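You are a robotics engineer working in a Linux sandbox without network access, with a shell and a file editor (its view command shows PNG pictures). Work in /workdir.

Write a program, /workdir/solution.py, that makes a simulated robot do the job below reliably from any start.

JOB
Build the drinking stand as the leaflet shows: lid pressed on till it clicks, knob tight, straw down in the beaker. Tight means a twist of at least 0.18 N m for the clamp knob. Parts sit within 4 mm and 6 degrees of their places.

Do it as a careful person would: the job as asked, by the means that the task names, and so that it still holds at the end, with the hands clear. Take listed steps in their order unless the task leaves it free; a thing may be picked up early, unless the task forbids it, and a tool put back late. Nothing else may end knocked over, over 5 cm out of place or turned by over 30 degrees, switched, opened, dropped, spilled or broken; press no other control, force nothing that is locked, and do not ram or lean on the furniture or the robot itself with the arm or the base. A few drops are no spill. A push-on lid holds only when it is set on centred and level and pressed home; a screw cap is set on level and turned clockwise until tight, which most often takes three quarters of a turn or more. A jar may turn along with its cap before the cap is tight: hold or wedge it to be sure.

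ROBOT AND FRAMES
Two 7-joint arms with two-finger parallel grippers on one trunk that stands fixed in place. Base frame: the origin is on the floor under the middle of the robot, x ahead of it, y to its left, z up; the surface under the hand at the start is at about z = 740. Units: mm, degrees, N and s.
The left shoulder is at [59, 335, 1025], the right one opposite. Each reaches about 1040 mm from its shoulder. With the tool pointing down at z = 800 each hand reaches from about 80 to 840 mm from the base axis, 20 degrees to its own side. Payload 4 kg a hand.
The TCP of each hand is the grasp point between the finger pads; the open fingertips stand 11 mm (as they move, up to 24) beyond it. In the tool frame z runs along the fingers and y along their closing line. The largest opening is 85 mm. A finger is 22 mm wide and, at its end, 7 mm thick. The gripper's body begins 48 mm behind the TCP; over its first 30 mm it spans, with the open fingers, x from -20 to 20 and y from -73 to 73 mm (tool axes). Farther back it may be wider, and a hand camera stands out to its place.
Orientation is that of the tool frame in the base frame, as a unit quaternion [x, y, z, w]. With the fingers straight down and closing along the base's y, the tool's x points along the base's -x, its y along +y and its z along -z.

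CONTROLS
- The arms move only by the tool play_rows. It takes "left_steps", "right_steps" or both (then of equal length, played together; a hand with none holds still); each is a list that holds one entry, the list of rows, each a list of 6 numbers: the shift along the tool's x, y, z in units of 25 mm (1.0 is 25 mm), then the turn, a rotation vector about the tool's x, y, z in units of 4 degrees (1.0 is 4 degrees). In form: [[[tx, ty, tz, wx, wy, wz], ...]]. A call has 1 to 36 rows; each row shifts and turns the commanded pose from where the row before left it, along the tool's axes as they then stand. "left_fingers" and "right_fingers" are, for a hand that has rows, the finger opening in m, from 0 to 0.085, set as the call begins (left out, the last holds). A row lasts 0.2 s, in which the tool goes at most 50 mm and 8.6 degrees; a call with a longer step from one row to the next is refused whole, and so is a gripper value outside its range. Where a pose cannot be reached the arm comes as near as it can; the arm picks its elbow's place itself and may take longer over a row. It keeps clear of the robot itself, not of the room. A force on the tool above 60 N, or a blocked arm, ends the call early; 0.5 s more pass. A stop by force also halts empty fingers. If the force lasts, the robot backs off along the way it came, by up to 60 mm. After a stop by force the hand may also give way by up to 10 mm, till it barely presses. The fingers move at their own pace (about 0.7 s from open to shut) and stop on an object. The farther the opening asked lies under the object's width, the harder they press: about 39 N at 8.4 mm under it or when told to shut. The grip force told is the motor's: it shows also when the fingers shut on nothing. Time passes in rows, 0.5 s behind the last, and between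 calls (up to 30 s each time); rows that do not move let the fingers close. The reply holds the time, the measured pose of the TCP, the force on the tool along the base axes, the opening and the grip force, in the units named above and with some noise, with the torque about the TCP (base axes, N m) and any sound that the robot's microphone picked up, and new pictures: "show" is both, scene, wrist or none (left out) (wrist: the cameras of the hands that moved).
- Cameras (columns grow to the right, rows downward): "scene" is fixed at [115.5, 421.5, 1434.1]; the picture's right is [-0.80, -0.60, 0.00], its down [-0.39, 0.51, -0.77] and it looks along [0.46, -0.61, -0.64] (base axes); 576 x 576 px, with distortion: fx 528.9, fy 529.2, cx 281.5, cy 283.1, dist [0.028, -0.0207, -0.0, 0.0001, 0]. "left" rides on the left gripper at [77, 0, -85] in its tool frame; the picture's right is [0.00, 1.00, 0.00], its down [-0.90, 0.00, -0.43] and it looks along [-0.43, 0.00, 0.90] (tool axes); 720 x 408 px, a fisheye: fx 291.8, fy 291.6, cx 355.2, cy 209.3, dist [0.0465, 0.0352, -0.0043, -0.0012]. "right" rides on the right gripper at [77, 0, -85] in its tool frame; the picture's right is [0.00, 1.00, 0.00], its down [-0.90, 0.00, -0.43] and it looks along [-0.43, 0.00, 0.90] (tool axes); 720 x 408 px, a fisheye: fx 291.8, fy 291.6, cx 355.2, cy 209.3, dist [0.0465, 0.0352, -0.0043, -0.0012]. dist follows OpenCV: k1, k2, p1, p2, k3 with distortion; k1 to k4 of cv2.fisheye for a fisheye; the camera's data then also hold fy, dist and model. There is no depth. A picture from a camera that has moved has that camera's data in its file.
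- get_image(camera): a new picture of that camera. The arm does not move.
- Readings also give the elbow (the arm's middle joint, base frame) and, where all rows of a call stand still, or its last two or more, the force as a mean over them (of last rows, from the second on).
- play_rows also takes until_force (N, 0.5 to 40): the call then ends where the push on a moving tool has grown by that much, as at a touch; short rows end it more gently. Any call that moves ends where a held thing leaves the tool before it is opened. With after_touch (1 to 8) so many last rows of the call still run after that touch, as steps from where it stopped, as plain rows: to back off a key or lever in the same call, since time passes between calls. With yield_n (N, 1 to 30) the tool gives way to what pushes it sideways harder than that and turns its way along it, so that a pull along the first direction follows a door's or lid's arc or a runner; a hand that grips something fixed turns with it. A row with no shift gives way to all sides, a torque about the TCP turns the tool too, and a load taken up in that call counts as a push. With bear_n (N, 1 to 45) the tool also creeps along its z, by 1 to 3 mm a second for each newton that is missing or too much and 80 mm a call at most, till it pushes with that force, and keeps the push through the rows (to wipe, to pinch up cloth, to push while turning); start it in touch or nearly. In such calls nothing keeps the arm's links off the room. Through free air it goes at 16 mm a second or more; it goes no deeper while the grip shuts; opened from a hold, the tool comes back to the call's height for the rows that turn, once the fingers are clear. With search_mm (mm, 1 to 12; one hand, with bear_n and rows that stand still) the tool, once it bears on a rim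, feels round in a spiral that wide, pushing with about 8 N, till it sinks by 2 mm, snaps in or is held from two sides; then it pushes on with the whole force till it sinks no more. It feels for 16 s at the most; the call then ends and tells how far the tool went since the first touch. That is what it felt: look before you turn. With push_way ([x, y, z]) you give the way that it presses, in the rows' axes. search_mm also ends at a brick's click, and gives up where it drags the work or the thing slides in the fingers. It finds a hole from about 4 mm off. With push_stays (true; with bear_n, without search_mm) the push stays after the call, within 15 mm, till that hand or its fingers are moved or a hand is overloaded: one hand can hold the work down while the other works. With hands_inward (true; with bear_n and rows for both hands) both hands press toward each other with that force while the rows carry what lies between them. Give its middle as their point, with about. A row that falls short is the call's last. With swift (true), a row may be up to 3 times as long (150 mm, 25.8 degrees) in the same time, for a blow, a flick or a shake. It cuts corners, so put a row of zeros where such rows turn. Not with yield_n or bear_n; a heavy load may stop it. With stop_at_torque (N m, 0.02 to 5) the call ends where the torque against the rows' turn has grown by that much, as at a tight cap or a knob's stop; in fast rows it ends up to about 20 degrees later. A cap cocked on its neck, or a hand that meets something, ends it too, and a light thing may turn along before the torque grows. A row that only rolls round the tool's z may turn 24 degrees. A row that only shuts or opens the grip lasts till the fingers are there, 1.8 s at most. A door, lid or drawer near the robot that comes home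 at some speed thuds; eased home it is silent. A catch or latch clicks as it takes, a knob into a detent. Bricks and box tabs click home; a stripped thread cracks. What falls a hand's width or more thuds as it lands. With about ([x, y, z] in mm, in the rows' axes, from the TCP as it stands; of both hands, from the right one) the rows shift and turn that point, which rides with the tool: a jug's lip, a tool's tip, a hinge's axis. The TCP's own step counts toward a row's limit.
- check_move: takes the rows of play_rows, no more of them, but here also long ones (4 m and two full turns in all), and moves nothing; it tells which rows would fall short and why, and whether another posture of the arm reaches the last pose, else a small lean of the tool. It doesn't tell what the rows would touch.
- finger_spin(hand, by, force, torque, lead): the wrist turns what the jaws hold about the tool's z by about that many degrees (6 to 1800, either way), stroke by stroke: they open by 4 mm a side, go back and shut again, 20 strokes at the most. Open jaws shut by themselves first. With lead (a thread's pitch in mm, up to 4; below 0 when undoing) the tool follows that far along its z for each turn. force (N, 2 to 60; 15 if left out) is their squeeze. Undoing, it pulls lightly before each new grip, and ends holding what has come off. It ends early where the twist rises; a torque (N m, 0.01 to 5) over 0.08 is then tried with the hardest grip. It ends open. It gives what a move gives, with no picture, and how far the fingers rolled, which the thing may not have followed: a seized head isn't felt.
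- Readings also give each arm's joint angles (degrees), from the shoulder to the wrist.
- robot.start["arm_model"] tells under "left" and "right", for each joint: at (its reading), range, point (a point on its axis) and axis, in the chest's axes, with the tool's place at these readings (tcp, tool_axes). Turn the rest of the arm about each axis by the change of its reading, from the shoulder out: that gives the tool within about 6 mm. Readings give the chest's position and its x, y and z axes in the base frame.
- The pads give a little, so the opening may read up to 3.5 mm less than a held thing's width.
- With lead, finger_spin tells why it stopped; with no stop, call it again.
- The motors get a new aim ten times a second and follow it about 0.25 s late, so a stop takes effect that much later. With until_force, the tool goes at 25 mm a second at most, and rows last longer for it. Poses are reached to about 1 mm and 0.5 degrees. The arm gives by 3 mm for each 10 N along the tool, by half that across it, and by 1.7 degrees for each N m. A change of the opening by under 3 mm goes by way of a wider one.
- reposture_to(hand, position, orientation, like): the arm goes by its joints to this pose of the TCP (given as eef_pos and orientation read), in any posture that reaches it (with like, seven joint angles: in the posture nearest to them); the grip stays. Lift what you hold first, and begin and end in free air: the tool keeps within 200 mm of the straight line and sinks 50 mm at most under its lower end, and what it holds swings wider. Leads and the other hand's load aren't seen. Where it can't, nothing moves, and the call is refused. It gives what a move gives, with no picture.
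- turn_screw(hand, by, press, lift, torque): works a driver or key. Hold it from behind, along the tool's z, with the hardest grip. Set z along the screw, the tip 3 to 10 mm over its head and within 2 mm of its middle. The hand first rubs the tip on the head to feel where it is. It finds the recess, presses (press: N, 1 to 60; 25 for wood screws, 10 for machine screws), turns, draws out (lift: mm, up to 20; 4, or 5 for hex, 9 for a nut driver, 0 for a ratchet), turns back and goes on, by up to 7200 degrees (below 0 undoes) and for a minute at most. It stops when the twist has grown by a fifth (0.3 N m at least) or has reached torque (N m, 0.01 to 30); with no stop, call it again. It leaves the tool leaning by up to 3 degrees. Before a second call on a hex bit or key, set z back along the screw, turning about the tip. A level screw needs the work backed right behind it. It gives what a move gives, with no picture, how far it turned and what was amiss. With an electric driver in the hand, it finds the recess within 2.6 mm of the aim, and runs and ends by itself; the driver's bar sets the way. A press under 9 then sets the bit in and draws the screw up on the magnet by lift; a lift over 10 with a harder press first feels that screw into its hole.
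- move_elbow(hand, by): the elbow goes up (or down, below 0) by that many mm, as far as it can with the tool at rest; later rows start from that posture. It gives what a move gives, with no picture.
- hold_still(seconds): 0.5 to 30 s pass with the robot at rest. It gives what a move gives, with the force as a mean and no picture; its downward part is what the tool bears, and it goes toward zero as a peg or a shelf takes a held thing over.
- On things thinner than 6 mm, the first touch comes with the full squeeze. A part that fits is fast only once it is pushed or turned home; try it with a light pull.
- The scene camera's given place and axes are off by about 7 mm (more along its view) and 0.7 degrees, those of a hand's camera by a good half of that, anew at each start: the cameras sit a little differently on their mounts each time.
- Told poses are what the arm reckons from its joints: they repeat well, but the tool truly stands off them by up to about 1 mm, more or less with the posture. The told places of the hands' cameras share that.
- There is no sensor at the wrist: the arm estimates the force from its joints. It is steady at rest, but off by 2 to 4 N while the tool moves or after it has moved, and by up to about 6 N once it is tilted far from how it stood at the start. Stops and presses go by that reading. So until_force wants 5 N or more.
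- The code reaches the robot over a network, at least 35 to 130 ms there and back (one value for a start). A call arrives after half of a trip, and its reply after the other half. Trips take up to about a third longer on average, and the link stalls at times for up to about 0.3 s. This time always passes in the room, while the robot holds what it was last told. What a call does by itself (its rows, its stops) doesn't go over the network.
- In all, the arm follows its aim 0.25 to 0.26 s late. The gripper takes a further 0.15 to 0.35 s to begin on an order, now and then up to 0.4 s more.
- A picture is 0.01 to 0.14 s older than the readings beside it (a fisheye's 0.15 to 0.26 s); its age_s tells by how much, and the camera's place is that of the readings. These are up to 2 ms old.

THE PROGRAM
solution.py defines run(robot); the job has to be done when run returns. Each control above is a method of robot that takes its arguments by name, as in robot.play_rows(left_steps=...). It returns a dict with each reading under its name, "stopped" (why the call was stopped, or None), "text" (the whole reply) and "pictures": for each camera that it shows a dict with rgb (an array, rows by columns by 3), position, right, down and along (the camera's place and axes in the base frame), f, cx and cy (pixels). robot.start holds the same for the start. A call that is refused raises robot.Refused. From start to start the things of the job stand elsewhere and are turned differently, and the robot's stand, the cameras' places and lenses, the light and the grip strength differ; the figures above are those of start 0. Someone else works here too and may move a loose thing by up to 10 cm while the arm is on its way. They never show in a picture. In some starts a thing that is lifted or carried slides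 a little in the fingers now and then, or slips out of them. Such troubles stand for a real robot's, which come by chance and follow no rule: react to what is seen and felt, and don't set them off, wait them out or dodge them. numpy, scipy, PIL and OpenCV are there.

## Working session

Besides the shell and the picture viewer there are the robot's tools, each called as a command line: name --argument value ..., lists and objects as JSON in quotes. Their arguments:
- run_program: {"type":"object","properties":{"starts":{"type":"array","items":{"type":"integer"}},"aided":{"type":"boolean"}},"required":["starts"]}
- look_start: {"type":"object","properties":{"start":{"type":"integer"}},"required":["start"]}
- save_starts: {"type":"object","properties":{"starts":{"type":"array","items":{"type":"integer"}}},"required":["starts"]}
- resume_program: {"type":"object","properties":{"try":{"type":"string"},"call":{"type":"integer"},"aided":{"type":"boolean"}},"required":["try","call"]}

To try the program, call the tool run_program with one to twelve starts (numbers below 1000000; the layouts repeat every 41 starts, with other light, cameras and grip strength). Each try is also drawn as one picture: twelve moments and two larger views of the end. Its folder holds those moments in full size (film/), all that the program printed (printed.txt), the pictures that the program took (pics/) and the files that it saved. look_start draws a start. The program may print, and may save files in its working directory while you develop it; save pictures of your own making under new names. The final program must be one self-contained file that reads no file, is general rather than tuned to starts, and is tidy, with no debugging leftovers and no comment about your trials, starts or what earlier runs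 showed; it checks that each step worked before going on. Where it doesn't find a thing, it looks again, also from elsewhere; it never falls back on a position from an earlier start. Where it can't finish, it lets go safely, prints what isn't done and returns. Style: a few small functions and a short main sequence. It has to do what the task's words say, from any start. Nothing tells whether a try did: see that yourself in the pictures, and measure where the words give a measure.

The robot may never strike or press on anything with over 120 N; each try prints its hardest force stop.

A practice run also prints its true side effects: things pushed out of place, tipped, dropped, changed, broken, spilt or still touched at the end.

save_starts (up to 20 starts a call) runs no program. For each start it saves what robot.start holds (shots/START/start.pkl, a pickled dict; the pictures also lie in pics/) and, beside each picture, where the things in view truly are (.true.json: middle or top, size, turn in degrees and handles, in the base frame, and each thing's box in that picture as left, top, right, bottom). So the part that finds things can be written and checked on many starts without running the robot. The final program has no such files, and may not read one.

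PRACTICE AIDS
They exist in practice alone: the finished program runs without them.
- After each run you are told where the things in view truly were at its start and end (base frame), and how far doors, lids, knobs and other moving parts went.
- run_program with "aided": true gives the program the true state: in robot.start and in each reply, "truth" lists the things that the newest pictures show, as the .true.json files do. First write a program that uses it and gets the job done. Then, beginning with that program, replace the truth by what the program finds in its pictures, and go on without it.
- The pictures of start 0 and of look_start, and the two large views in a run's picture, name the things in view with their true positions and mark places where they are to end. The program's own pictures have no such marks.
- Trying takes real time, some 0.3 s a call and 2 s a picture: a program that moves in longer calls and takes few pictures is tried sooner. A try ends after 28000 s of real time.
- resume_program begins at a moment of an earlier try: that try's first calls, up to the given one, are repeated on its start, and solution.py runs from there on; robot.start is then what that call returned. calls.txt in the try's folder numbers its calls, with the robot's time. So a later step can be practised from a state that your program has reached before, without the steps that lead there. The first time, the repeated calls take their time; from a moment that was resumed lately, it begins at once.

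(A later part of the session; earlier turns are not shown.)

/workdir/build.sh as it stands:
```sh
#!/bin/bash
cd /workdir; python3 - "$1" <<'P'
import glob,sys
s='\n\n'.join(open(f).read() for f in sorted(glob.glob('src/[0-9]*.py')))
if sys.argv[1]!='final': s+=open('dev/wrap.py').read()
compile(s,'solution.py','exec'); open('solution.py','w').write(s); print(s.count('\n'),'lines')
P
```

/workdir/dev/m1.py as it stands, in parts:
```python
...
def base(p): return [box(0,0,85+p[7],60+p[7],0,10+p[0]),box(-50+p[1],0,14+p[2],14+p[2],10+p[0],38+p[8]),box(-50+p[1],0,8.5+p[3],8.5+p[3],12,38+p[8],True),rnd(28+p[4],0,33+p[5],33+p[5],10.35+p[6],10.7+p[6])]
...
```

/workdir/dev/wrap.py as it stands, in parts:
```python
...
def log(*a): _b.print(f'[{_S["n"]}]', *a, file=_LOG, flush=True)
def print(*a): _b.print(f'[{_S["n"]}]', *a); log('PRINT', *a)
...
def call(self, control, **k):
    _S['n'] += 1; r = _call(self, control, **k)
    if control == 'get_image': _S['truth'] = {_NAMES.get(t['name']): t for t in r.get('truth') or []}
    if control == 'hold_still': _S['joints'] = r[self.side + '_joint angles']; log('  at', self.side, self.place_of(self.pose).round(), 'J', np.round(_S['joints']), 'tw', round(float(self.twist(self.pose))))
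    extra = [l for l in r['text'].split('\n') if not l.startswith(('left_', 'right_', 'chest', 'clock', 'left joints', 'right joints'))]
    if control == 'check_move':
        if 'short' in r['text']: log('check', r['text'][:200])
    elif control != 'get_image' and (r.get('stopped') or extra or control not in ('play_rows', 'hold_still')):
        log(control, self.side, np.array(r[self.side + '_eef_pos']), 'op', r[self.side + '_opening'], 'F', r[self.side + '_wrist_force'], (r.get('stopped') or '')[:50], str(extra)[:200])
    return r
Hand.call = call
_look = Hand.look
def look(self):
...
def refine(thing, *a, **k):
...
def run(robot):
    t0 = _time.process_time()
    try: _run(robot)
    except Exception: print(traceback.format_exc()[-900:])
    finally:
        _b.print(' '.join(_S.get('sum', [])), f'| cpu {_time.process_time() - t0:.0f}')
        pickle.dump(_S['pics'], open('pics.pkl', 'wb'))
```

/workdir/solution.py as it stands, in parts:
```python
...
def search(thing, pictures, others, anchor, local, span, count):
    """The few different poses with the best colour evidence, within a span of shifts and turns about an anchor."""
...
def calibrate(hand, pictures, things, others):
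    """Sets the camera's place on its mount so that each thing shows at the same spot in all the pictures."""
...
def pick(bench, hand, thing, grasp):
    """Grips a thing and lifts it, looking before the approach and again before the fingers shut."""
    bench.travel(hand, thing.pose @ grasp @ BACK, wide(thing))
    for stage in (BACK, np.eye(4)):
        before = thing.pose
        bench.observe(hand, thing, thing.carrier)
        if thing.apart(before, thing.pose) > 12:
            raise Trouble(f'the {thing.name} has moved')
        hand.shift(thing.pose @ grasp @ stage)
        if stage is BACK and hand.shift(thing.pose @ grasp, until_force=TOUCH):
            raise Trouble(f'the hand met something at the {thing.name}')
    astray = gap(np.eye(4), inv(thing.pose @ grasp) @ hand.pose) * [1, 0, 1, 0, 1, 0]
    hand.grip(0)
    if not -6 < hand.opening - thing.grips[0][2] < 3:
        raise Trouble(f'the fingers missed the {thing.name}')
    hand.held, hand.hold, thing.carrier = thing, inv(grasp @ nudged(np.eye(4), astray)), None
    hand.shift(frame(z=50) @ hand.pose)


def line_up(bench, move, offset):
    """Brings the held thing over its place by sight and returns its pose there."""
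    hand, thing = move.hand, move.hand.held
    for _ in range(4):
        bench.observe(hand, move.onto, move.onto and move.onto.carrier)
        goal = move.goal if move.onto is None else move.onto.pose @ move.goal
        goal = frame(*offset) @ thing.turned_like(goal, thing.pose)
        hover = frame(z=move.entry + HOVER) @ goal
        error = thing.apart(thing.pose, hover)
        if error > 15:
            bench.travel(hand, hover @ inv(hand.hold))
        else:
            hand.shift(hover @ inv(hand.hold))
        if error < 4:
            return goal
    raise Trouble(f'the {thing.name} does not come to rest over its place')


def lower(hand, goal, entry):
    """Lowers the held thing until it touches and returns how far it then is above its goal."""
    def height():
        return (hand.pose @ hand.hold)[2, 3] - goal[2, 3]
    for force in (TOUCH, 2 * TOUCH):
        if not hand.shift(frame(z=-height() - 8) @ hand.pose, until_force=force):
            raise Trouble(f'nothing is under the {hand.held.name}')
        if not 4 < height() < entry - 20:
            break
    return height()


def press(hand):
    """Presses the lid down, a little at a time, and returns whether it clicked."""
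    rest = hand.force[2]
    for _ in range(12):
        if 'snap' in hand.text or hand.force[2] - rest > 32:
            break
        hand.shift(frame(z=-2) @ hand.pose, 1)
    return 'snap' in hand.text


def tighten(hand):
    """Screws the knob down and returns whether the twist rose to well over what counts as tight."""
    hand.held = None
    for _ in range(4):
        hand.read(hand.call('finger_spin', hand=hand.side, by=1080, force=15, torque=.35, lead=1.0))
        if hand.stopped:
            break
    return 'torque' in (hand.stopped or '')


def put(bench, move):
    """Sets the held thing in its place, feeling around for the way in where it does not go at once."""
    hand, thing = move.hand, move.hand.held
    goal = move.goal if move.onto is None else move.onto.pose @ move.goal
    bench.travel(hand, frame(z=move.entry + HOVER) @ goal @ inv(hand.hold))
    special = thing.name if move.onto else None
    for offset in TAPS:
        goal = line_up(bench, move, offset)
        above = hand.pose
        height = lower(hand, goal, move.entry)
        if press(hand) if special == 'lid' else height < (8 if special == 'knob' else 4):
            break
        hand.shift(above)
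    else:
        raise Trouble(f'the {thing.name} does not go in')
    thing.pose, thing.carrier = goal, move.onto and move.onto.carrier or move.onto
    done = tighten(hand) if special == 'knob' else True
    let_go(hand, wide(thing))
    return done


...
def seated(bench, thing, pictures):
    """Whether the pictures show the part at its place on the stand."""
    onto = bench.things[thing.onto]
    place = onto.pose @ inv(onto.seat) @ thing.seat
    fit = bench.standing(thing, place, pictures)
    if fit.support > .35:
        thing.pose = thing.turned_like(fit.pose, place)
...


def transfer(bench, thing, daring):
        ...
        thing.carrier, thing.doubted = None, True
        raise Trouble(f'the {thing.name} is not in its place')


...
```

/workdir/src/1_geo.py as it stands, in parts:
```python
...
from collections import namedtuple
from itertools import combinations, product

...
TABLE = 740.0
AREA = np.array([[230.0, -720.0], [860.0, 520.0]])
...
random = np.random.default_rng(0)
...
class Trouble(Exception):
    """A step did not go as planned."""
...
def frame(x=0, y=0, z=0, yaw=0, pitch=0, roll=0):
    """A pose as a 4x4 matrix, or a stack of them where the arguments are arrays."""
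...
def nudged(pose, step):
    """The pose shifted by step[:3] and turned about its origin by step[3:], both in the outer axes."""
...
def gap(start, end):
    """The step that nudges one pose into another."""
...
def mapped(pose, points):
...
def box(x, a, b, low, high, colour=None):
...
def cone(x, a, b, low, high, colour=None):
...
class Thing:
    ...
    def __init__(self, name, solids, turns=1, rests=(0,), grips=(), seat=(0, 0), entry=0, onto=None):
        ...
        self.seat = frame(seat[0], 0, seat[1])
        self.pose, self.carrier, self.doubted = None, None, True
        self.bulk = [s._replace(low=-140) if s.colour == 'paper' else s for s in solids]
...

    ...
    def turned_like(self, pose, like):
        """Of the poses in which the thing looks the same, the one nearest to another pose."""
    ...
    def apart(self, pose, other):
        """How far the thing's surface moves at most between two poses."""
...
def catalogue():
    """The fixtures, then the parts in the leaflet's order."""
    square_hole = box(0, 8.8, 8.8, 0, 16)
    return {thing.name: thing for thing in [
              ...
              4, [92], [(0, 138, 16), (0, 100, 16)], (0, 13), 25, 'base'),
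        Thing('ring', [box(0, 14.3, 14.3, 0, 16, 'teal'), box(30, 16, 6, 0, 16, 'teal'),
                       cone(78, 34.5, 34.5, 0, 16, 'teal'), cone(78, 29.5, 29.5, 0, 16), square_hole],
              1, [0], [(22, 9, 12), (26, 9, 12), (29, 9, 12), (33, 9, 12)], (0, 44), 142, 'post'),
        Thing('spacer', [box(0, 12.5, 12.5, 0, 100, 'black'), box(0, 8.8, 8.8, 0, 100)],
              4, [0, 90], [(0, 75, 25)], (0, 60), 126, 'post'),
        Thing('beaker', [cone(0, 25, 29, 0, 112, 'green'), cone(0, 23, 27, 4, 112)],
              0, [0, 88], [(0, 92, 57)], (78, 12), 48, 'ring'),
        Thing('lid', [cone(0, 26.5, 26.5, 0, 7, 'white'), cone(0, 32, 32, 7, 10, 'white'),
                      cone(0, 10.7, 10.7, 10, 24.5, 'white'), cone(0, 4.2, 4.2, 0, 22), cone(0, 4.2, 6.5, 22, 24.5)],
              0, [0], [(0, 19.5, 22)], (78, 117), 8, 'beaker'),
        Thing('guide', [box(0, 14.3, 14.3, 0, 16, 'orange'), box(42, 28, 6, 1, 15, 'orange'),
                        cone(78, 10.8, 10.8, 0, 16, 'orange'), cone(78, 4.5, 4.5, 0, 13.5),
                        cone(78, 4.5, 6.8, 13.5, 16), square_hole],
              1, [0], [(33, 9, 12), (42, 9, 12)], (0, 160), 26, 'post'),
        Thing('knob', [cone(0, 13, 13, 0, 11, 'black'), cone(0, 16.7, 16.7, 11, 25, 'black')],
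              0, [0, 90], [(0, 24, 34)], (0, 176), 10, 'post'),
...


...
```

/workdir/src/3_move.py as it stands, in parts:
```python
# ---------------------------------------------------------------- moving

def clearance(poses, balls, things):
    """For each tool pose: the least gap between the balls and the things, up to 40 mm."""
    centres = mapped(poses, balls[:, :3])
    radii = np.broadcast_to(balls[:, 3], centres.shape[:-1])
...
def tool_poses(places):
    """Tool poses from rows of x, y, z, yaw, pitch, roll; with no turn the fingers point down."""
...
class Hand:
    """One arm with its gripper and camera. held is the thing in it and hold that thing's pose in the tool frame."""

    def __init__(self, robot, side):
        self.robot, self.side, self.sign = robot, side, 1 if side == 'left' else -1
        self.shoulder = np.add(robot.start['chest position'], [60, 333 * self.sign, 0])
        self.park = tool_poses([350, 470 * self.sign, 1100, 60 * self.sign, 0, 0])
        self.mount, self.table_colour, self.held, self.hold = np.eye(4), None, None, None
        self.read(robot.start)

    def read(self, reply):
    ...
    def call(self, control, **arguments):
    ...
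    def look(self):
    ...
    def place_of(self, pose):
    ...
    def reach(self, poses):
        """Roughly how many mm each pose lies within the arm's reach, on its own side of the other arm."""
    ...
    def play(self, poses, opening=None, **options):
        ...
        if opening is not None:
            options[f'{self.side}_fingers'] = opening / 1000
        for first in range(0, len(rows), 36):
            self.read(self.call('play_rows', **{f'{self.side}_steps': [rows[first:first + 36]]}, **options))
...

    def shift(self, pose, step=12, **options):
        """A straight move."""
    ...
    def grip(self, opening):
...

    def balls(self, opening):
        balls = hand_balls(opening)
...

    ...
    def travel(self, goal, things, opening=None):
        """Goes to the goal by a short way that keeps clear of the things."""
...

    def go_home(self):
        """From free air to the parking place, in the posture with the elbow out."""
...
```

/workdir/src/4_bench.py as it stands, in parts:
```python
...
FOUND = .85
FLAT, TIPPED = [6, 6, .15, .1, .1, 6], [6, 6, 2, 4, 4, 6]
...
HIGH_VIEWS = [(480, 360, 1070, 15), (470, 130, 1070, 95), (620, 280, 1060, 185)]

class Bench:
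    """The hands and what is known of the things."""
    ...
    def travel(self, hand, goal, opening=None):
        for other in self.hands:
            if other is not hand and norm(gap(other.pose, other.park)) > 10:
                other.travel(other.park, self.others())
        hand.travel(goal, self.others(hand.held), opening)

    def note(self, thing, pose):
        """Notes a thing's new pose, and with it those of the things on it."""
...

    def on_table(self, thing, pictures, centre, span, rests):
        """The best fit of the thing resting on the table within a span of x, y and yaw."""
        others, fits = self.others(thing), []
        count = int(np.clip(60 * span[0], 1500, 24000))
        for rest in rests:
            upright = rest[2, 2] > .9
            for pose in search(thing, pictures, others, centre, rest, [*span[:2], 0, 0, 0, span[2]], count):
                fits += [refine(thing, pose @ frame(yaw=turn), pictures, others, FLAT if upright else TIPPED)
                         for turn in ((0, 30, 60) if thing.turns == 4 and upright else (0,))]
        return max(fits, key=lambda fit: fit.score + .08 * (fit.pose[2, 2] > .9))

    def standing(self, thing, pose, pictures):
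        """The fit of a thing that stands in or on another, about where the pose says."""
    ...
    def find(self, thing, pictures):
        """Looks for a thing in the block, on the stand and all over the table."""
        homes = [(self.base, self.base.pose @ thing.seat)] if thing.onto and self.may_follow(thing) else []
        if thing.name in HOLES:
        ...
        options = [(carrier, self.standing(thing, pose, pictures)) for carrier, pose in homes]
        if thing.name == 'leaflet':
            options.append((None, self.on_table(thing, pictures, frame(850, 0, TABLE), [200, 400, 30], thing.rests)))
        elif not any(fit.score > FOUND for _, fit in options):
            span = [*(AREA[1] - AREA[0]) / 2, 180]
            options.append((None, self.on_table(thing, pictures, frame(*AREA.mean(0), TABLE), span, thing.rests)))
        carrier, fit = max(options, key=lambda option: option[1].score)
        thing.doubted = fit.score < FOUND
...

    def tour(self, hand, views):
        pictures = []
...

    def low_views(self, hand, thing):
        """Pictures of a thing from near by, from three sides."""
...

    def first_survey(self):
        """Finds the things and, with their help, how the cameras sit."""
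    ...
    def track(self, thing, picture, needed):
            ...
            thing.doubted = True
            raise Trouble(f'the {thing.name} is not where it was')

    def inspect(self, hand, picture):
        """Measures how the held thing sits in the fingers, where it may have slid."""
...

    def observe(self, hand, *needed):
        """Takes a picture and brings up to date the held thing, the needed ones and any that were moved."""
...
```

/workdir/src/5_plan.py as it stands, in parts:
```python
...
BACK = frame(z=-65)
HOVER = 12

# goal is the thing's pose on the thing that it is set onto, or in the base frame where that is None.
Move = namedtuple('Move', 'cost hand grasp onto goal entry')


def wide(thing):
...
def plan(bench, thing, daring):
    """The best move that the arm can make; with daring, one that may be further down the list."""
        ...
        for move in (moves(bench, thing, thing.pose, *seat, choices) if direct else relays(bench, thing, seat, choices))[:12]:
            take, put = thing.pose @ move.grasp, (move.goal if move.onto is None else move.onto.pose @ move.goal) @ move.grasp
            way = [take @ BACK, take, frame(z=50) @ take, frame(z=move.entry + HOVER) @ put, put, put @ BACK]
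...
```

```bash
cd /workdir; cp -r src /tmp/src_017; python3 - <<'E'
import re
def sub(f,a,b,n=1):
    s=open(f).read(); assert s.count(a)>=1,(f,a); open(f,'w').write(s.replace(a,b) if n==0 else s.replace(a,b,n))
f='src/1_geo.py'
sub(f,"square_hole = box(0, 8.8, 8.8, 0, 16)","square_hole = box(0, 8.2, 8.2, 0, 16)")
sub(f,"box(0, 14.3, 14.3, 0, 16, 'teal')","box(0, 14.1, 14.1, 0, 16, 'teal')")
sub(f,"cone(78, 34.5, 34.5, 0, 16, 'teal'), cone(78, 29.5, 29.5, 0, 16)","cone(77.7, 34.2, 34.2, 0, 16, 'teal'), cone(77.7, 29.8, 29.8, 0, 16)")
sub(f,"[box(0, 12.5, 12.5, 0, 100, 'black'), box(0, 8.8, 8.8, 0, 100)]","[box(0, 11.9, 11.9, 0, 100.4, 'black'), box(0, 8.2, 8.2, 0, 100.4)]")
sub(f,"[(0, 75, 25)]","[(0, 85, 24), (0, 72, 24)]")
sub(f,"cone(0, 25, 29, 0, 112, 'green'), cone(0, 23, 27, 4, 112)","cone(0, 24.8, 29.1, 0, 112, 'green'), cone(0, 22.8, 26.9, 4, 112)")
sub(f,"cone(0, 26.5, 26.5, 0, 7, 'white'), cone(0, 32, 32, 7, 10, 'white')","cone(0, 26.5, 26.5, 0, 7.5, 'white'), cone(0, 32.1, 32.1, 7.5, 10, 'white')")
sub(f,"box(0, 14.3, 14.3, 0, 16, 'orange')","box(0, 14.2, 14.2, 0, 16, 'orange')")
sub(f,"cone(78, 10.8, 10.8, 0, 16, 'orange'), cone(78, 4.5, 4.5, 0, 13.5)","cone(78, 10.5, 10.5, 0, 16, 'orange'), cone(78, 4.2, 4.2, 0, 13.5)")
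sub(f,"cone(78, 4.5, 6.8, 13.5, 16)","cone(78, 4.2, 6.8, 13.5, 16)")
sub(f,"[cone(0, 13, 13, 0, 11, 'black'), cone(0, 16.7, 16.7, 11, 25, 'black')]","[cone(0, 12, 12, 0, 12.5, 'black'), cone(0, 16.6, 16.6, 12.5, 24.5, 'black')]")
sub(f,"self.pose, self.carrier, self.doubted = None, None, True","self.pose, self.carrier, self.doubted, self.origin = None, None, True, None")

f='src/3_move.py'
sub(f,'''    """One arm with its gripper and camera. held is the thing in it and hold that thing's pose in the tool frame."""
''','''    """One arm with its gripper and camera.

    held: the thing in the fingers. hold: that thing's pose in the tool frame. gape: the last opening asked for.
    way_out: where to go in a straight line first, while the fingers are among the things.
    """
''')
sub(f,"""        self.mount, self.table_colour, self.held, self.hold = np.eye(4), None, None, None
""","""        self.mount, self.table_colour = np.eye(4), None
        self.held, self.hold, self.gape, self.way_out = None, None, 85, None
""")
sub(f,"""            options[f'{self.side}_fingers'] = opening / 1000
""","""            options[f'{self.side}_fingers'], self.gape = opening / 1000, opening or self.gape
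""")
sub(f,'''    def balls(self, opening):''','''    def withdraw(self):
        """Takes the way out, with the fingers open unless they hold a thing."""
        way_out, self.way_out = self.way_out, None
        if way_out is not None:
            if not self.held:
                self.grip(max(self.gape, self.opening))
            self.shift(way_out)

    def balls(self, opening):''')
s=open(f).read(); s=s[:s.index('    def go_home')]+'''    def go_home(self, things):
        """Rises into free air and goes from there to the parking place, in the posture with the elbow out."""
        if norm(gap(self.pose, self.park)) < 10:
            return
        if self.pose[2, 3] < 1050:
            place = self.place_of(self.pose)
            high = np.r_[.75 * place[:2] + .25 * self.park[:2, 3], 1080, place[3], .7 * place[4:]]
            try:
                self.travel(tool_poses(high), things)
            except Trouble:
                self.shift(frame(z=1060 - self.pose[2, 3]) @ self.pose)
        try:
            self.read(self.call('reposture_to', hand=self.side, position=self.park[:3, 3].tolist(), like=ELBOW_OUT,
                                orientation=Rotation.from_matrix(self.park[:3, :3]).as_quat().tolist()))
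        except Trouble:
            self.travel(self.park, things)
'''
s=s.replace("# ---------------------------------------------------------------- moving\n","# ---------------------------------------------------------------- moving\n\nELBOW_OUT = [-88, 33, -106, 95, 32, 95, 101]\n\n")
open(f,'w').write(s)

f='src/4_bench.py'
sub(f,"""            if other is not hand and norm(gap(other.pose, other.park)) > 10:
                other.travel(other.park, self.others())
""","""            if other is not hand:
                other.go_home(self.others())
""")
sub(f,'''        """Looks for a thing in the block, on the stand and all over the table."""
''','''        """Looks for a thing on the stand, in the block, where it last was and all over the table."""
''')
sub(f,"""        if thing.name == 'leaflet':
            options.append((None, self.on_table(thing, pictures, frame(850, 0, TABLE), [200, 400, 30], thing.rests)))
        elif not any(fit.score > FOUND for _, fit in options):
            span = [*(AREA[1] - AREA[0]) / 2, 180]
            options.append((None, self.on_table(thing, pictures, frame(*AREA.mean(0), TABLE), span, thing.rests)))
""","""        if thing.pose is not None and thing.carrier is None:
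            options.append((None, self.resting(thing, thing.pose, pictures)))
        if not any(fit.score > FOUND + .2 * (carrier is None) for carrier, fit in options):
            options.append((None, self.anywhere(thing, pictures, thing.rests)))
""")
sub(f,'''    def on_table(self, thing, pictures, centre, span, rests):
        """The best fit of the thing resting on the table within a span of x, y and yaw."""
        others, fits = self.others(thing), []
        count = int(np.clip(60 * span[0], 1500, 24000))
        for rest in rests:
            upright = rest[2, 2] > .9
            for pose in search(thing, pictures, others, centre, rest, [*span[:2], 0, 0, 0, span[2]], count):
                fits += [refine(thing, pose @ frame(yaw=turn), pictures, others, FLAT if upright else TIPPED)
                         for turn in ((0, 30, 60) if thing.turns == 4 and upright else (0,))]
        return max(fits, key=lambda fit: fit.score + .08 * (fit.pose[2, 2] > .9))
''','''    def resting(self, thing, pose, pictures):
        """The fit of a thing that rests on the table, about where the pose says."""
        return refine(thing, pose, pictures, self.others(thing), FLAT if upright(pose) else TIPPED)

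    def on_table(self, thing, pictures, centre, span, rests):
        """The best fit of the thing resting on the table within a span of x, y and yaw."""
        others = [other for other in self.others(thing) if other.carrier is not thing]
        count = int(np.clip(60 * span[0], 1500, 24000))
        fits = [self.resting(thing, pose @ frame(yaw=turn), pictures) for rest in rests
                for pose in search(thing, pictures, others, centre, rest, [*span[:2], 0, 0, 0, span[2]], count)
                for turn in ((0, 30, 60) if thing.turns == 4 and upright(rest) else (0,))]
        return max(fits, key=lambda fit: fit.score + .08 * upright(fit.pose))

    def anywhere(self, thing, pictures, rests):
        if thing.name == 'leaflet':
            return self.on_table(thing, pictures, frame(850, 0, TABLE), [200, 400, 30], rests)
        return self.on_table(thing, pictures, frame(*AREA.mean(0), TABLE), [*(AREA[1] - AREA[0]) / 2, 180], rests)
''')
sub(f,"""class Bench:""","""def upright(pose):
    return pose[2, 2] > .9


class Bench:""")
s=open(f).read()
a=s.index('    def tour'); b=s.index('    def low_views')
s=s[:a]+'''    def tour(self, hand, variety):
        """Pictures from high over the hand's side of the table."""
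        pictures = []
        for x, y, z, yaw in HIGH_VIEWS + variety * random.uniform([-40, -60, -10, -5], [60, 120, 0, 25], (3, 4)):
            pose = tool_poses([x, y * hand.sign, z, yaw * hand.sign, 0, 0])
            if hand.reach(pose) > 0:
                self.travel(hand, pose, 85)
                pictures.append(hand.look())
        return pictures

'''+s[b:]
a=s.index('    def first_survey'); b=s.index('    def inspect')
s=s[:a]+'''    def first_survey(self, attempt):
        """Finds the things and, with their help, how the cameras sit."""
        tours = {hand: self.tour(hand, attempt > 0) for hand in self.hands}
        marks = [self.things[name] for name in ('block', 'base', 'ring', 'beaker', 'lid', 'guide')]
        for mark in marks:
            mark.pose = self.anywhere(mark, sum(tours.values(), []), mark.rests[:1]).pose
        for hand in self.hands:
            calibrate(hand, tours[hand], marks, marks)
        self.find_all(sum(tours.values(), []))
        self.survey(*self.things.values())
        for hand in self.hands[::-1]:
            known = [mark for mark in marks if not mark.doubted]
            nearest = min(marks[1:], key=lambda mark: norm(mark.pose[:2, 3] - [450, 200 * hand.sign]))
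            calibrate(hand, tours[hand] + self.low_views(hand, nearest), known, self.others())
        return True

    def find_all(self, pictures):
        for thing in self.things.values():
            if thing.carrier is not self.base:
                self.find(thing, pictures)

    def survey(self, *needed):
        """Looks over the table, each time from other places, until the needed things are found."""
        for _ in range(2):
            if any(thing.doubted for thing in needed):
                self.find_all([picture for hand in self.hands for picture in self.tour(hand, True)])
        return not any(thing.doubted for thing in needed)

    def track(self, thing, picture, wanted):
        """Measures a loose thing anew, looking around where it is not at its place."""
        fit = self.resting(thing, thing.pose, [picture])
        if not wanted and (fit.seen < 100 or fit.score > FOUND):
            return
        centre = frame(*mapped(thing.pose, thing.middle)[0, :2], TABLE)
        for span, margin in (([15, 15, 15], .04), ([130, 130, 180], .15)):
            other = self.on_table(thing, [picture], centre, span, [inv(centre) @ thing.pose])
            fit = other if other.score > fit.score + margin else fit
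            if fit.score > FOUND + .15:
                break
        sure = fit.score > FOUND + .3 or wanted and (fit.score > FOUND or fit.support > .55)
        if sure:
            self.note(thing, fit.pose)
        thing.doubted = not sure and (wanted or thing.doubted)

'''+s[b:]
a=s.index('    def observe')
s=s[:a]+'''    def observe(self, hand, *wanted):
        """Takes a picture and brings up to date the held thing, the wanted ones and any that were moved."""
        picture = hand.look()
        if hand.held:
            self.inspect(hand, picture)
        for thing in self.others(hand.held, self.things['leaflet']):
            if thing.carrier is None:
                self.track(thing, picture, thing in wanted)
            elif thing in wanted:
                fit = self.standing(thing, thing.pose, [picture])
                if fit.support > .35:
                    self.note(thing, fit.pose)
                thing.doubted = fit.support <= .35 and thing.carrier is self.block
        return picture
'''
open(f,'w').write(s)
sub('src/1_geo.py',"(78, 12), 48, 'ring')","(78, 12), 48, 'base')")
E
cat > src/6_act.py <<'E'
# ---------------------------------------------------------------- building

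TOUCH = 7
TAPS = [(0, 0)] + [(r * np.cos(t + r), r * np.sin(t + r)) for r in (1.4, 2.8) for t in np.arange(6) * 5 * np.pi / 3]


def aim(bench, hand, thing, grasp):
    """Looks at a thing and returns the tool's pose for the grasp."""
    before = thing.pose
    bench.observe(hand, thing, thing.carrier)
    if thing.doubted or thing.apart(before, thing.pose) > 12:
        raise Trouble(f'the {thing.name} is not where it was')
    return thing.pose @ grasp


def pick(bench, hand, thing, grasp):
    """Grips a thing and lifts it, looking before the approach and again before the fingers shut."""
    bench.travel(hand, thing.pose @ grasp @ BACK, wide(thing))
    hand.shift(aim(bench, hand, thing, grasp) @ BACK)
    hand.way_out = hand.pose
    thing.doubted = hand.shift(thing.pose @ grasp, until_force=TOUCH)
    if thing.doubted:
        raise Trouble(f'the hand met something at the {thing.name}')
    hand.shift(aim(bench, hand, thing, grasp))
    astray = gap(np.eye(4), inv(thing.pose @ grasp) @ hand.pose) * [1, 0, 1, 0, 1, 0]
    hand.grip(0)
    thing.doubted = not -6 < hand.opening - thing.grips[0][2] < 3
    if thing.doubted:
        raise Trouble(f'the fingers missed the {thing.name}')
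    thing.origin, thing.carrier = (thing.pose, thing.carrier), None
    hand.held, hand.hold, hand.way_out = thing, inv(grasp @ nudged(np.eye(4), astray)), frame(z=50) @ hand.pose
    hand.withdraw()


def line_up(bench, move, offset):
    """Brings the held thing over its place by sight and returns its pose there."""
    hand, thing = move.hand, move.hand.held
    for _ in range(4):
        bench.observe(hand, move.onto, move.onto and move.onto.carrier)
        goal = frame(*offset) @ thing.turned_like(move.place(), thing.pose)
        hover = frame(z=move.entry + HOVER) @ goal
        error = thing.apart(thing.pose, hover)
        if error > 15:
            bench.travel(hand, hover @ inv(hand.hold))
        else:
            hand.shift(hover @ inv(hand.hold))
        if error < 4:
            return goal
    raise Trouble(f'the {thing.name} does not come to rest over its place')


def lower(hand, goal, entry):
    """Lowers the held thing until it touches and returns how far it then is above its goal."""
    def height():
        return (hand.pose @ hand.hold)[2, 3] - goal[2, 3]
    hand.way_out = hand.pose
    for force in (TOUCH, 2 * TOUCH):
        if not hand.shift(frame(z=-height() - 8) @ hand.pose, until_force=force):
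            raise Trouble(f'nothing is under the {hand.held.name}')
        if not 4 < height() < entry - 20:
            break
    return height()


def press(hand):
    """Presses the lid down, a little at a time, and returns whether it clicked."""
    rest = hand.force[2]
    for _ in range(12):
        if 'snap' in hand.text or hand.force[2] - rest > 32:
            break
        hand.shift(frame(z=-2) @ hand.pose, 1)
    return 'snap' in hand.text


def tighten(hand):
    """Screws the knob down and returns whether the twist rose to well over what counts as tight."""
    for _ in range(4):
        hand.read(hand.call('finger_spin', hand=hand.side, by=1080, force=15, torque=.35, lead=1.0))
        if hand.stopped:
            break
    return 'torque' in (hand.stopped or '')


def put(bench, move):
    """Sets the held thing in its place, feeling around for the way in where it does not go at once."""
    hand, thing = move.hand, move.hand.held
    bench.travel(hand, frame(z=move.entry + HOVER) @ move.place() @ inv(hand.hold))
    special = thing.name if move.onto else None
    for offset in TAPS:
        goal = line_up(bench, move, offset)
        height = lower(hand, goal, move.entry)
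        if press(hand) if special == 'lid' else height < (8 if special == 'knob' else 4):
            break
        hand.withdraw()
    else:
        bench.base.doubted = True
        raise Trouble(f'the {thing.name} does not go in')
    thing.pose, hand.held, hand.way_out = goal, None, hand.pose @ BACK
    if special == 'knob' and not tighten(hand):
        raise Trouble('the knob does not get tight')
    hand.withdraw()


def seated(bench, thing, pictures):
    """Whether the pictures show the part at its place on the stand."""
    onto = bench.things[thing.onto]
    place = onto.pose @ inv(onto.seat) @ thing.seat
    fit = bench.standing(thing, place, pictures)
    if fit.support > .35:
        thing.pose = thing.turned_like(fit.pose, place)
    return fit.support > .35


def assemble(bench, thing, attempt):
    """Moves a part onto the stand, or to a spot from where it can get there, and returns whether it is on the stand."""
    if not bench.survey(thing, bench.base):
        raise Trouble(f'the {thing.name if thing.doubted else "base"} is not to be seen')
    if thing.carrier is not bench.base:
        move = plan(bench, thing, 4 * attempt)
        pick(bench, move.hand, thing, move.grasp)
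        put(bench, move)
        thing.carrier = move.onto and bench.base
        picture = bench.observe(move.hand, thing.carrier or thing)
        if move.onto and not seated(bench, thing, [picture]):
            thing.carrier, thing.doubted = None, True
            raise Trouble(f'the {thing.name} is not in its place')
    return thing.carrier is bench.base


def clear_hands(bench):
    """Gets the hands out from among the things, puts back what they still hold, and parks them."""
    for hand in bench.hands:
        hand.withdraw()
        if hand.held:
            thing, (pose, carrier) = hand.held, hand.held.origin
            put(bench, Move(0, hand, None, None, pose, 30))
            thing.carrier = carrier
    for hand in bench.hands:
        hand.go_home(bench.others())


def insist(bench, step):
    """Tries a step, each time from clear hands, until it tells that it is done."""
    for attempt in range(10):
        try:
            clear_hands(bench)
            if step(attempt):
                return True
        except Trouble as trouble:
            print(f'Trouble: {trouble}.')
    return False


def run(robot):
    bench = Bench(robot)
    steps = {'finding the parts': bench.first_survey}
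    steps.update({f'fitting the {part.name}': partial(assemble, bench, part) for part in bench.things.values() if part.onto})
    for name, step in steps.items():
        if not insist(bench, step):
            print(f'Not done: {name}, and the steps after it.')
            break
    if not insist(bench, lambda attempt: True):
        print('Not done: clearing the hands.')
E
python3 - <<'E'
def sub(f,a,b):
    s=open(f).read(); assert s.count(a)>=1,(f,a); open(f,'w').write(s.replace(a,b,1))
sub('/workdir/src/1_geo.py',"from itertools","from functools import partial\nfrom itertools")
f='/workdir/src/5_plan.py'
sub(f,"""# goal is the thing's pose on the thing that it is set onto, or in the base frame where that is None.
Move = namedtuple('Move', 'cost hand grasp onto goal entry')
""",'''
class Move(namedtuple('Move', 'cost hand grasp onto goal entry')):
    """goal is the thing's pose on the thing that it is set onto, or in the base frame where that is None."""

    def place(self):
        return self.goal if self.onto is None else self.onto.pose @ self.goal
''')
sub(f,"(move.goal if move.onto is None else move.onto.pose @ move.goal) @ move.grasp","move.place() @ move.grasp")
f='/workdir/dev/wrap.py'
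sub(f,"_look = Hand.look","""_play = Hand.play
def play(self, poses, opening=None, **k):
    before = self.pose; r = _play(self, poses, opening, **k)
    _S.setdefault('res', []).append((_S['n'], self.side, before, poses[-1], self.pose, r, k.get('until_force'), self.held and self.held.name))
    return r
Hand.play = play
_look = Hand.look""")
sub(f,"pickle.dump(_S['pics'], open('pics.pkl', 'wb'))","pickle.dump(_S['pics'], open('pics.pkl', 'wb')); pickle.dump(_S.get('res'), open('res.pkl', 'wb'))")
sub(f,"(r.get('stopped') or '')[:50], str(extra)[:200])","(r.get('stopped') or '')[:90], str([e for e in extra if not e.startswith('stopped in')])[:200])")
E
./build.sh; python3 -c "import solution" && rm -f log.txt; wc -l solution.py
```

```text
1114 lines
1114 solution.py
```

run_program --starts '[0,1,2,4]' --aided true

```text
start 0: the program ran to its end; ended at 875 s after 517 calls; force stops 0; side effects: ds straw is still touched; picture: runs/018_start0/film.png
truly, at the start (base frame, mm): square post middle [503.0, -294.0, 831.0], turned -66.0 degrees; beaker ring middle [421.0, 22.0, 748.0], turned 82.0 degrees; spacer tube middle [593.0, 42.0, 790.0], turned -64.0 degrees; slim beaker middle [595.0, 109.0, 796.0], turned 5.0 degrees; straw guide middle [693.0, -42.0, 748.0], turned 100.0 degrees; steel straw middle [530.0, -356.0, 857.0], turned -66.0 degrees; beaker lid middle [525.0, 200.0, 752.0], turned 89.0 degrees; clamp knob middle [411.0, -212.0, 752.0], turned -178.0 degrees; parts block middle [515.0, -321.0, 755.0], turned -66.0 degrees; stand base middle [560.0, -140.0, 759.0], turned -90.0 degrees
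truly, at the end (base frame, mm): square post middle [560.0, -90.0, 839.0], turned -90.0 degrees; beaker ring middle [559.0, -139.0, 792.0], turned -90.0 degrees; spacer tube middle [560.0, -90.0, 850.0], turned -91.0 degrees; slim beaker middle [560.0, -168.0, 808.0], turned -13.0 degrees; straw guide middle [560.0, -127.0, 908.0], turned -91.0 degrees; steel straw middle [539.0, -354.0, 889.0], turned -65.0 degrees; beaker lid middle [560.0, -168.0, 870.0], turned 87.0 degrees; clamp knob middle [560.0, -90.0, 928.0], turned 144.0 degrees; parts block middle [515.0, -321.0, 755.0], turned -66.0 degrees; stand base middle [560.0, -140.0, 759.0], turned -90.0 degrees; tomato pizza slice middle [470.0, 720.0, 763.0], turned -87.0 degrees
[293] Trouble: the knob does not go in.
[380] Trouble: nothing is under the straw.
[391] Trouble: nothing is under the straw.
[398] Trouble: nothing is under the straw.
[405] Trouble: nothing is under the straw.
[412] Trouble: nothing is under the straw.
[419] Trouble: nothing is under the straw.
[426] Trouble: nothing is under the straw.
[433] Trouble: nothing is under the straw.
[440] Trouble: nothing is under the straw.
[447] Trouble: nothing is under the straw.
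[447] Not done: fitting the straw, and the steps after it.
[454] Trouble: nothing is under the straw.
[461] Trouble: nothing is under the straw.
[468] Trouble: nothing is under the straw.
[475] Trouble: nothing is under the straw.
[482] Trouble: nothing is under the straw.
[489] Trouble: nothing is under the straw.
[496] Trouble: nothing is under the straw.
[503] Trouble: nothing is under the straw.
[510] Trouble: nothing is under the straw.
[517] Trouble: nothing is under the straw.
[517] Not done: clearing the hands.
po0.0 ri0.9 sp0.9 be0.7 li2.3 gu1.4 kn8.1 kn12.1 kn12.0 kn12.1 kn12.0 kn12.0 kn8.1 kn8.3 kn8.0 kn8.1 kn12.2 kn12.2 kn12.2 kn0.0 kn7.9 | cpu 46

start 1: the program ran to its end; ended at 862 s after 543 calls; force stops 19, the hardest at 88 N; side effects: ds guide is still touched; ds spacer is still touched; ds lid is still touched; ds knob is still touched; picture: runs/018_start1/film.png
truly, at the start (base frame, mm): square post middle [509.0, -208.0, 831.0], turned -75.0 degrees; beaker ring middle [404.0, 115.0, 748.0], turned -4.0 degrees; spacer tube middle [535.0, 92.0, 790.0], turned -117.0 degrees; slim beaker middle [659.0, 229.0, 796.0], turned 79.0 degrees; straw guide middle [649.0, 4.0, 748.0], turned 63.0 degrees; steel straw middle [526.0, -274.0, 857.0], turned -75.0 degrees; beaker lid middle [397.0, 222.0, 752.0], turned 66.0 degrees; clamp knob middle [341.0, -200.0, 752.0], turned 67.0 degrees; parts block middle [517.0, -237.0, 755.0], turned -75.0 degrees; stand base middle [510.0, -40.0, 759.0], turned -90.0 degrees; leaflet middle [819.0, -7.0, 873.0], turned -91.0 degrees
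truly, at the end (base frame, mm): square post middle [362.0, -167.0, 823.0], turned -91.0 degrees; beaker ring middle [365.0, -197.0, 766.0], turned -92.0 degrees; spacer tube middle [360.0, -172.0, 835.0], turned -91.0 degrees; slim beaker middle [361.0, -226.0, 797.0], turned 62.0 degrees; straw guide middle [354.0, -230.0, 880.0], turned -92.0 degrees; steel straw middle [526.0, -274.0, 857.0], turned -75.0 degrees; beaker lid middle [360.0, -228.0, 858.0], turned 54.0 degrees; clamp knob middle [352.0, -203.0, 910.0], turned 64.0 degrees; parts block middle [517.0, -237.0, 755.0], turned -75.0 degrees; stand base middle [510.0, -40.0, 759.0], turned -90.0 degrees
rce on the tool passed its limit at 80 N (the readings are from after the stop); the commanded pose is now the measured one.
[523] Not done: fitting the knob, and the steps after it.
[525] Trouble: the left arm stopped short: stopped in row 4 (left hand): the force on the tool passed its limit at 79 N (the readings are from after the stop); the commanded pose is now the measured one.
[527] Trouble: the left arm stopped short: stopped in row 4 (left hand): the force on the tool passed its limit at 75 N (the readings are from after the stop); the commanded pose is now the measured one.
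[529] Trouble: the left arm stopped short: stopped in row 4 (left hand): the force on the tool passed its limit at 73 N (the readings are from after the stop); the commanded pose is now the measured one.
[531] Trouble: the left arm stopped short: stopped in row 4 (left hand): the force on the tool passed its limit at 74 N (the readings are from after the stop); the commanded pose is now the measured one.
[533] Trouble: the left arm stopped short: stopped in row 4 (left hand): the force on the tool passed its limit at 75 N (the readings are from after the stop); the commanded pose is now the measured one.
[535] Trouble: the left arm stopped short: stopped in row 4 (left hand): the force on the tool passed its limit at 76 N (the readings are from after the stop); the commanded pose is now the measured one.
[537] Trouble: the left arm stopped short: stopped in row 4 (left hand): the force on the tool passed its limit at 75 N (the readings are from after the stop); the commanded pose is now the measured one.
[539] Trouble: the left arm stopped short: stopped in row 4 (left hand): the force on the tool passed its limit at 75 N (the readings are from after the stop); the commanded pose is now the measured one.
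[541] Trouble: the left arm stopped short: stopped in row 4 (left hand): the force on the tool passed its limit at 76 N (the readings are from after the stop); the commanded pose is now the measured one.
[543] Trouble: the left arm stopped short: stopped in row 4 (left hand): the force on the tool passed its limit at 76 N (the readings are from after the stop); the commanded pose is now the measured one.
[543] Not done: clearing the hands.
po-1.5 ri0.1 ri16.1 ri16.1 ri131.9 ri16.7 ri16.9 ri17.0 ri17.1 ri17.0 ri132.6 ri132.7 ri132.7 ri17.3 ri18.0 ri-0.5 ri131.2 ri1.2 sp2.3 be2.0 li3.9 gu3.3 kn8.8 kn9.0 kn8.9 kn8.8 kn8.9 kn8.8 kn9.1 kn9.1 kn9.0 kn12.6 kn8.9 kn8.6 kn8.6 | cpu 52

start 2: the program ran to its end; ended at 1242 s after 670 calls; force stops 0; side effects: none; picture: runs/018_start2/film.png
truly, at the start (base frame, mm): square post middle [584.0, -366.0, 831.0], turned -60.0 degrees; beaker ring middle [362.0, 50.0, 748.0], turned -21.0 degrees; spacer tube middle [540.0, 14.0, 790.0], turned -88.0 degrees; slim beaker middle [396.0, 291.0, 796.0], turned -158.0 degrees; straw guide middle [338.0, -205.0, 748.0], turned -50.0 degrees; steel straw middle [617.0, -426.0, 857.0], turned -60.0 degrees; beaker lid middle [374.0, 191.0, 752.0], turned -106.0 degrees; clamp knob middle [352.0, -589.0, 752.0], turned -35.0 degrees; parts block middle [599.0, -392.0, 755.0], turned -60.0 degrees; stand base middle [510.0, -140.0, 759.0], turned -90.0 degrees; leaflet middle [829.0, -207.0, 873.0], turned -85.0 degrees
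truly, at the end (base frame, mm): square post middle [510.0, -90.0, 839.0], turned -91.0 degrees; beaker ring middle [510.0, -139.0, 792.0], turned -91.0 degrees; spacer tube middle [510.0, -90.0, 850.0], turned -91.0 degrees; slim beaker middle [510.0, -169.0, 808.0], turned -171.0 degrees; straw guide middle [510.0, -127.0, 908.0], turned -91.0 degrees; steel straw middle [723.0, -423.0, 762.0], turned 58.0 degrees; beaker lid middle [510.0, -169.0, 870.0], turned -33.0 degrees; clamp knob middle [510.0, -90.0, 928.0], turned -8.0 degrees; tomato pizza slice middle [420.0, 720.0, 763.0], turned -87.0 degrees; parts block middle [599.0, -392.0, 755.0], turned -60.0 degrees; serving board middle [470.0, 720.0, 746.0], turned -90.0 degrees
[222] Trouble: the ring is not in its place.
[310] Trouble: the lid is not where it was.
[456] Trouble: nothing is under the straw.
[466] Trouble: nothing is under the straw.
[473] Trouble: nothing is under the straw.
[480] Trouble: nothing is under the straw.
[487] Trouble: nothing is under the straw.
[494] Trouble: nothing is under the straw.
[511] Trouble: the straw is not where it was.
[565] Trouble: the straw is not to be seen.
[617] Trouble: the straw is not to be seen.
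[669] Trouble: the straw is not to be seen.
[669] Not done: fitting the straw, and the steps after it.
po0.7 ri75.0 ri132.2 ri76.3 ri132.1 ri131.9 ri131.8 ri132.0 ri132.2 ri73.3 ri132.2 ri132.1 ri1.0 sp1.8 be2.2 li2.3 gu16.8 gu17.8 gu17.7 gu16.8 gu16.3 gu3.3 kn7.6 st149.0 st127.4 st1.3 | cpu 69

start 4: the program ran to its end; ended at 1808 s after 1420 calls; force stops 0; side effects: none; picture: runs/018_start4/film.png
truly, at the start (base frame, mm): square post middle [684.0, -369.0, 831.0], turned -113.0 degrees; beaker ring middle [613.0, 107.0, 748.0], turned -153.0 degrees; spacer tube middle [592.0, -73.0, 790.0], turned -91.0 degrees; slim beaker middle [753.0, 142.0, 796.0], turned 144.0 degrees; straw guide middle [468.0, -318.0, 748.0], turned -180.0 degrees; steel straw middle [656.0, -431.0, 857.0], turned -113.0 degrees; beaker lid middle [488.0, -25.0, 752.0], turned -151.0 degrees; clamp knob middle [406.0, -554.0, 752.0], turned 174.0 degrees; stand base middle [610.0, -190.0, 759.0], turned -90.0 degrees; parts block middle [672.0, -396.0, 755.0], turned -113.0 degrees
truly, at the end (base frame, mm): square post middle [609.0, -140.0, 839.0], turned -180.0 degrees; beaker ring middle [608.0, -189.0, 792.0], turned -91.0 degrees; spacer tube middle [609.0, -140.0, 850.0], turned 90.0 degrees; slim beaker middle [606.0, -219.0, 808.0], turned 114.0 degrees; straw guide middle [609.0, -178.0, 907.0], turned -90.0 degrees; steel straw middle [656.0, -431.0, 857.0], turned -113.0 degrees; beaker lid middle [606.0, -219.0, 870.0], turned 173.0 degrees; clamp knob middle [411.0, -555.0, 752.0], turned 171.0 degrees; tomato pizza slice middle [520.0, 670.0, 763.0], turned -87.0 degrees
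[350] Trouble: the knob does not go in.
[468] Trouble: the knob does not go in.
[586] Trouble: the knob does not go in.
[707] Trouble: the knob does not go in.
[831] Trouble: the knob does not go in.
[946] Trouble: the knob does not go in.
[1061] Trouble: the knob does not go in.
[1176] Trouble: the knob does not go in.
[1294] Trouble: the knob does not go in.
[1409] Trouble: the knob does not go in.
[1409] Not done: fitting the knob, and the steps after it.
po0.2 ri-0.5 ri1.0 sp1.2 be1.3 li1.8 gu2.1 kn8.2 kn12.1 kn8.3 kn8.4 kn8.5 kn8.7 kn13.4 kn11.9 kn12.1 kn12.3 kn12.2 kn12.0 kn11.9 kn-0.2 kn8.3 kn11.7 kn8.1 kn8.3 kn8.5 kn12.2 kn12.1 kn12.1 kn8.3 kn8.2 kn8.5 kn13.9 kn12.3 kn-0.0 kn8.4 kn8.6 kn8.8 kn12.5 kn12.5 kn12.6 kn12.4 kn11.9 kn12.5 kn8.5 kn8.8 kn12.8 kn12.7 kn-0.1 kn8.1 kn8.1 kn10.7 kn12.5 kn12.4 kn12.4 kn12.5 kn12.5 kn8.5 kn8.8 kn12.9 kn12.8 kn12.8 kn-0.1 kn8.5 kn8.5 kn12.1 kn8.3 kn12.1 kn12.2 kn8.5 kn8.8 kn8.4 kn8.4 kn8.8 kn12.6 kn12.7 kn-0.5 kn8.8 kn8.8 kn8.8 kn8.9 kn12.7 kn8.8 kn8.8 kn9.1 kn12.8 kn12.7 kn12.6 kn12.7 kn12.8 kn-0.3 kn11.9 kn12.0 kn11.9 kn12.3 kn12.2 kn12.2 kn12.2 kn12.4 kn12.0 kn12.1 kn12.1 kn12.3 kn12.5 kn-0.4 kn12.6 kn12.5 kn12.3 kn12.5 kn12.6 kn12.7 kn12.7 kn12.7 kn12.9 kn12.9 kn12.5 kn12.6 kn12.8 kn-0.3 kn12.6 kn12.5 kn12.4 kn12.7 kn12.7 kn12.8 kn12.6 kn12.7 kn12.7 kn12.8 kn13.0 kn12.8 kn13.0 kn0.1 kn12.5 kn12.7 kn12.9 kn12.8 kn12.9 kn12.8 kn13.0 kn12.9 kn13.0 kn12.9 kn12.7 kn12.9 kn12.6 kn-0.1 | cpu 103
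```

```bash
cd /workdir; ls runs | tail -5; cat > dev/L <<'E'
#!/bin/bash
# L run from to [filter-out regex]
awk -F'[][]' -v a=$2 -v b=$3 '$2>=a && $2<=b' /workdir/runs/$1/log.txt | grep -vE "${4:-^$}" | sed -e 's/stopped in row [0-9]* ([a-z]* hand): the force on the tool //' -e 's/changed by as much.*cmd//' -e 's/changed by as much[^[]*/TOUCH /' -e 's/  */ /g' | cut -c1-${5:-170}
E
chmod +x dev/L; dev/L 018_start0 345 398
```

```text
017_start3
018_start0
018_start1
018_start2
018_start4
[345] see knob held 1.17/0.52 1.15/0.51 1.02/0.40 n51 ERR [-0.5 -0. -0.6] slid 0.4
[345] see post 0.97/0.68 n79 ERR [-0.6 -1.3 -1.5] yaw -0.7 
[345] see base 1.17/0.75 0.76/0.29 n276 ERR [-0.2 -1.1 -1.8] yaw 0.1 
[347] play_rows right [558.5 -91.7 954.7] op 33.7 F [0.7, 0.2, 0.5] TOUCH []
[347] lower knob 7.9
[348] finger_spin right [559.8 -90.6 953.5] op 49.1 F [-0.3, -0.1, -1.4] ['fingers rolled: 940.0', 'strokes: 6']
[349] finger_spin right [558.8 -93. 954.6] op 50.4 F [0.7, 0.3, -1.7] ['fingers rolled: 720.0', 'strokes: 5']
[350] finger_spin right [557.6 -91.1 955.8] op 49.7 F [0.0, 0.5, -0.5] the twist at the wrist rose to the torque asked for ['fingers rolled: 502.0', 'strokes: 5', 'stoppe
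[354] at right [ 557. -92. 1022. -121. 1. 0.] J [ 18. 35. -15. 63. 8. 82. 28.] tw 13
[355] see base 1.14/0.77 0.72/0.31 n279 ERR [-0.4 -1.1 -1.8] yaw 0.1 
[355] seated knob True 1.34/0.59 n66 ERR [-0.8 -1.4 -1.7] rel [ 0.4 0.1 -0.1 0.1 0.5 -0. ]
[358] reposture_to right [ 349.8 -469.6 1099.9] op 56.3 F [0.7, 1.0, -1.2] []
[359] PLAN straw right cost 1 onto guide take [ 528.6 -360.6 961.2 -155.8 10.6 -1.6] put [ 558.4 -169.7 971.2 -149.2 10.3 -0. ]
[362] at right [ 518. -366. 1026. -156. 11. -2.] J [-50. 27. -60. 91. 19. 66. 13.] tw 4
[363] see straw 1.22/0.76 n113 ERR [-1.9 -1.5 -0.9] tilt2 
[363] see block 1.19/0.87 1.23/0.90 n197 ERR [-0.1 -0.9 -0.5] yaw 0.5 
[366] at right [ 528. -361. 960. -156. 10. -1.] J [-44. 31. -55. 97. 24. 56. 8.] tw -1
[367] see straw 1.29/0.65 n117 ERR [-1.4 -1.2 -1. ] tilt2 
[367] see block 1.30/0.73 1.30/0.73 n197 ERR [ 0.3 -0.6 -0.5] yaw 0.6 
[373] at right [ 559. -170. 1144. -149. 11. 0.] J [-13. 30. -57. 61. 26. 89. -5.] tw -6
[374] see straw held 1.13/0.66 1.14/0.69 1.12/0.66 1.20/0.73 n88 ERR [ -4.7 -3.2 -23.3] slid 23.1
[374] see guide 1.27/0.62 n187 ERR [-0.4 -0.4 -2.3] yaw 0.2 
[374] see base 1.11/0.77 0.56/0.22 n226 ERR [ 0.1 -0.4 -1.8] yaw 0.2 
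[377] at right [ 563. -167. 1166. -149. 10. 0.] J [ -9. 31. -56. 54. 27. 95. -4.] tw -4
[378] see straw held 1.17/0.66 1.17/0.66 1.17/0.66 n92 ERR [ -4.3 -3.2 -23.4] slid 0.2
[378] see guide 1.27/0.63 n186 ERR [-0.7 -0.6 -2.3] yaw -0.0 
[378] see base 1.14/0.80 0.46/0.15 n229 ERR [-0.1 -0.4 -1.8] yaw 0.2 
[380] PRINT Trouble: nothing is under the straw.
[384] at right [ 531. -360. 1026. -156. 11. -2.] J [-46. 28. -57. 89. 20. 66. 12.] tw 3
[385] see straw held 1.13/0.60 1.16/0.63 1.30/0.66 n92 ERR [-11.2 -3.6 -40.5] tilt2 slid 20.6
[388] at right [ 538. -357. 1043. -156. 11. -2.] J [-46. 28. -58. 86. 20. 69. 11.] tw 4
[389] see straw held 1.29/0.65 1.29/0.67 1.01/0.46 n97 ERR [-10.7 -3.8 -40.2] tilt2 slid 0.3
[391] PRINT Trouble: nothing is under the straw.
[395] at right [ 538. -357. 1043. -156. 12. -2.] J [-46. 28. -59. 86. 19. 68. 12.] tw 4
[396] see straw held 1.23/0.64 1.22/0.64 1.16/0.53 n98 ERR [-10.9 -3.8 -40.1] tilt2 slid 0.4
[398] PRINT Trouble: nothing is under the straw.
```

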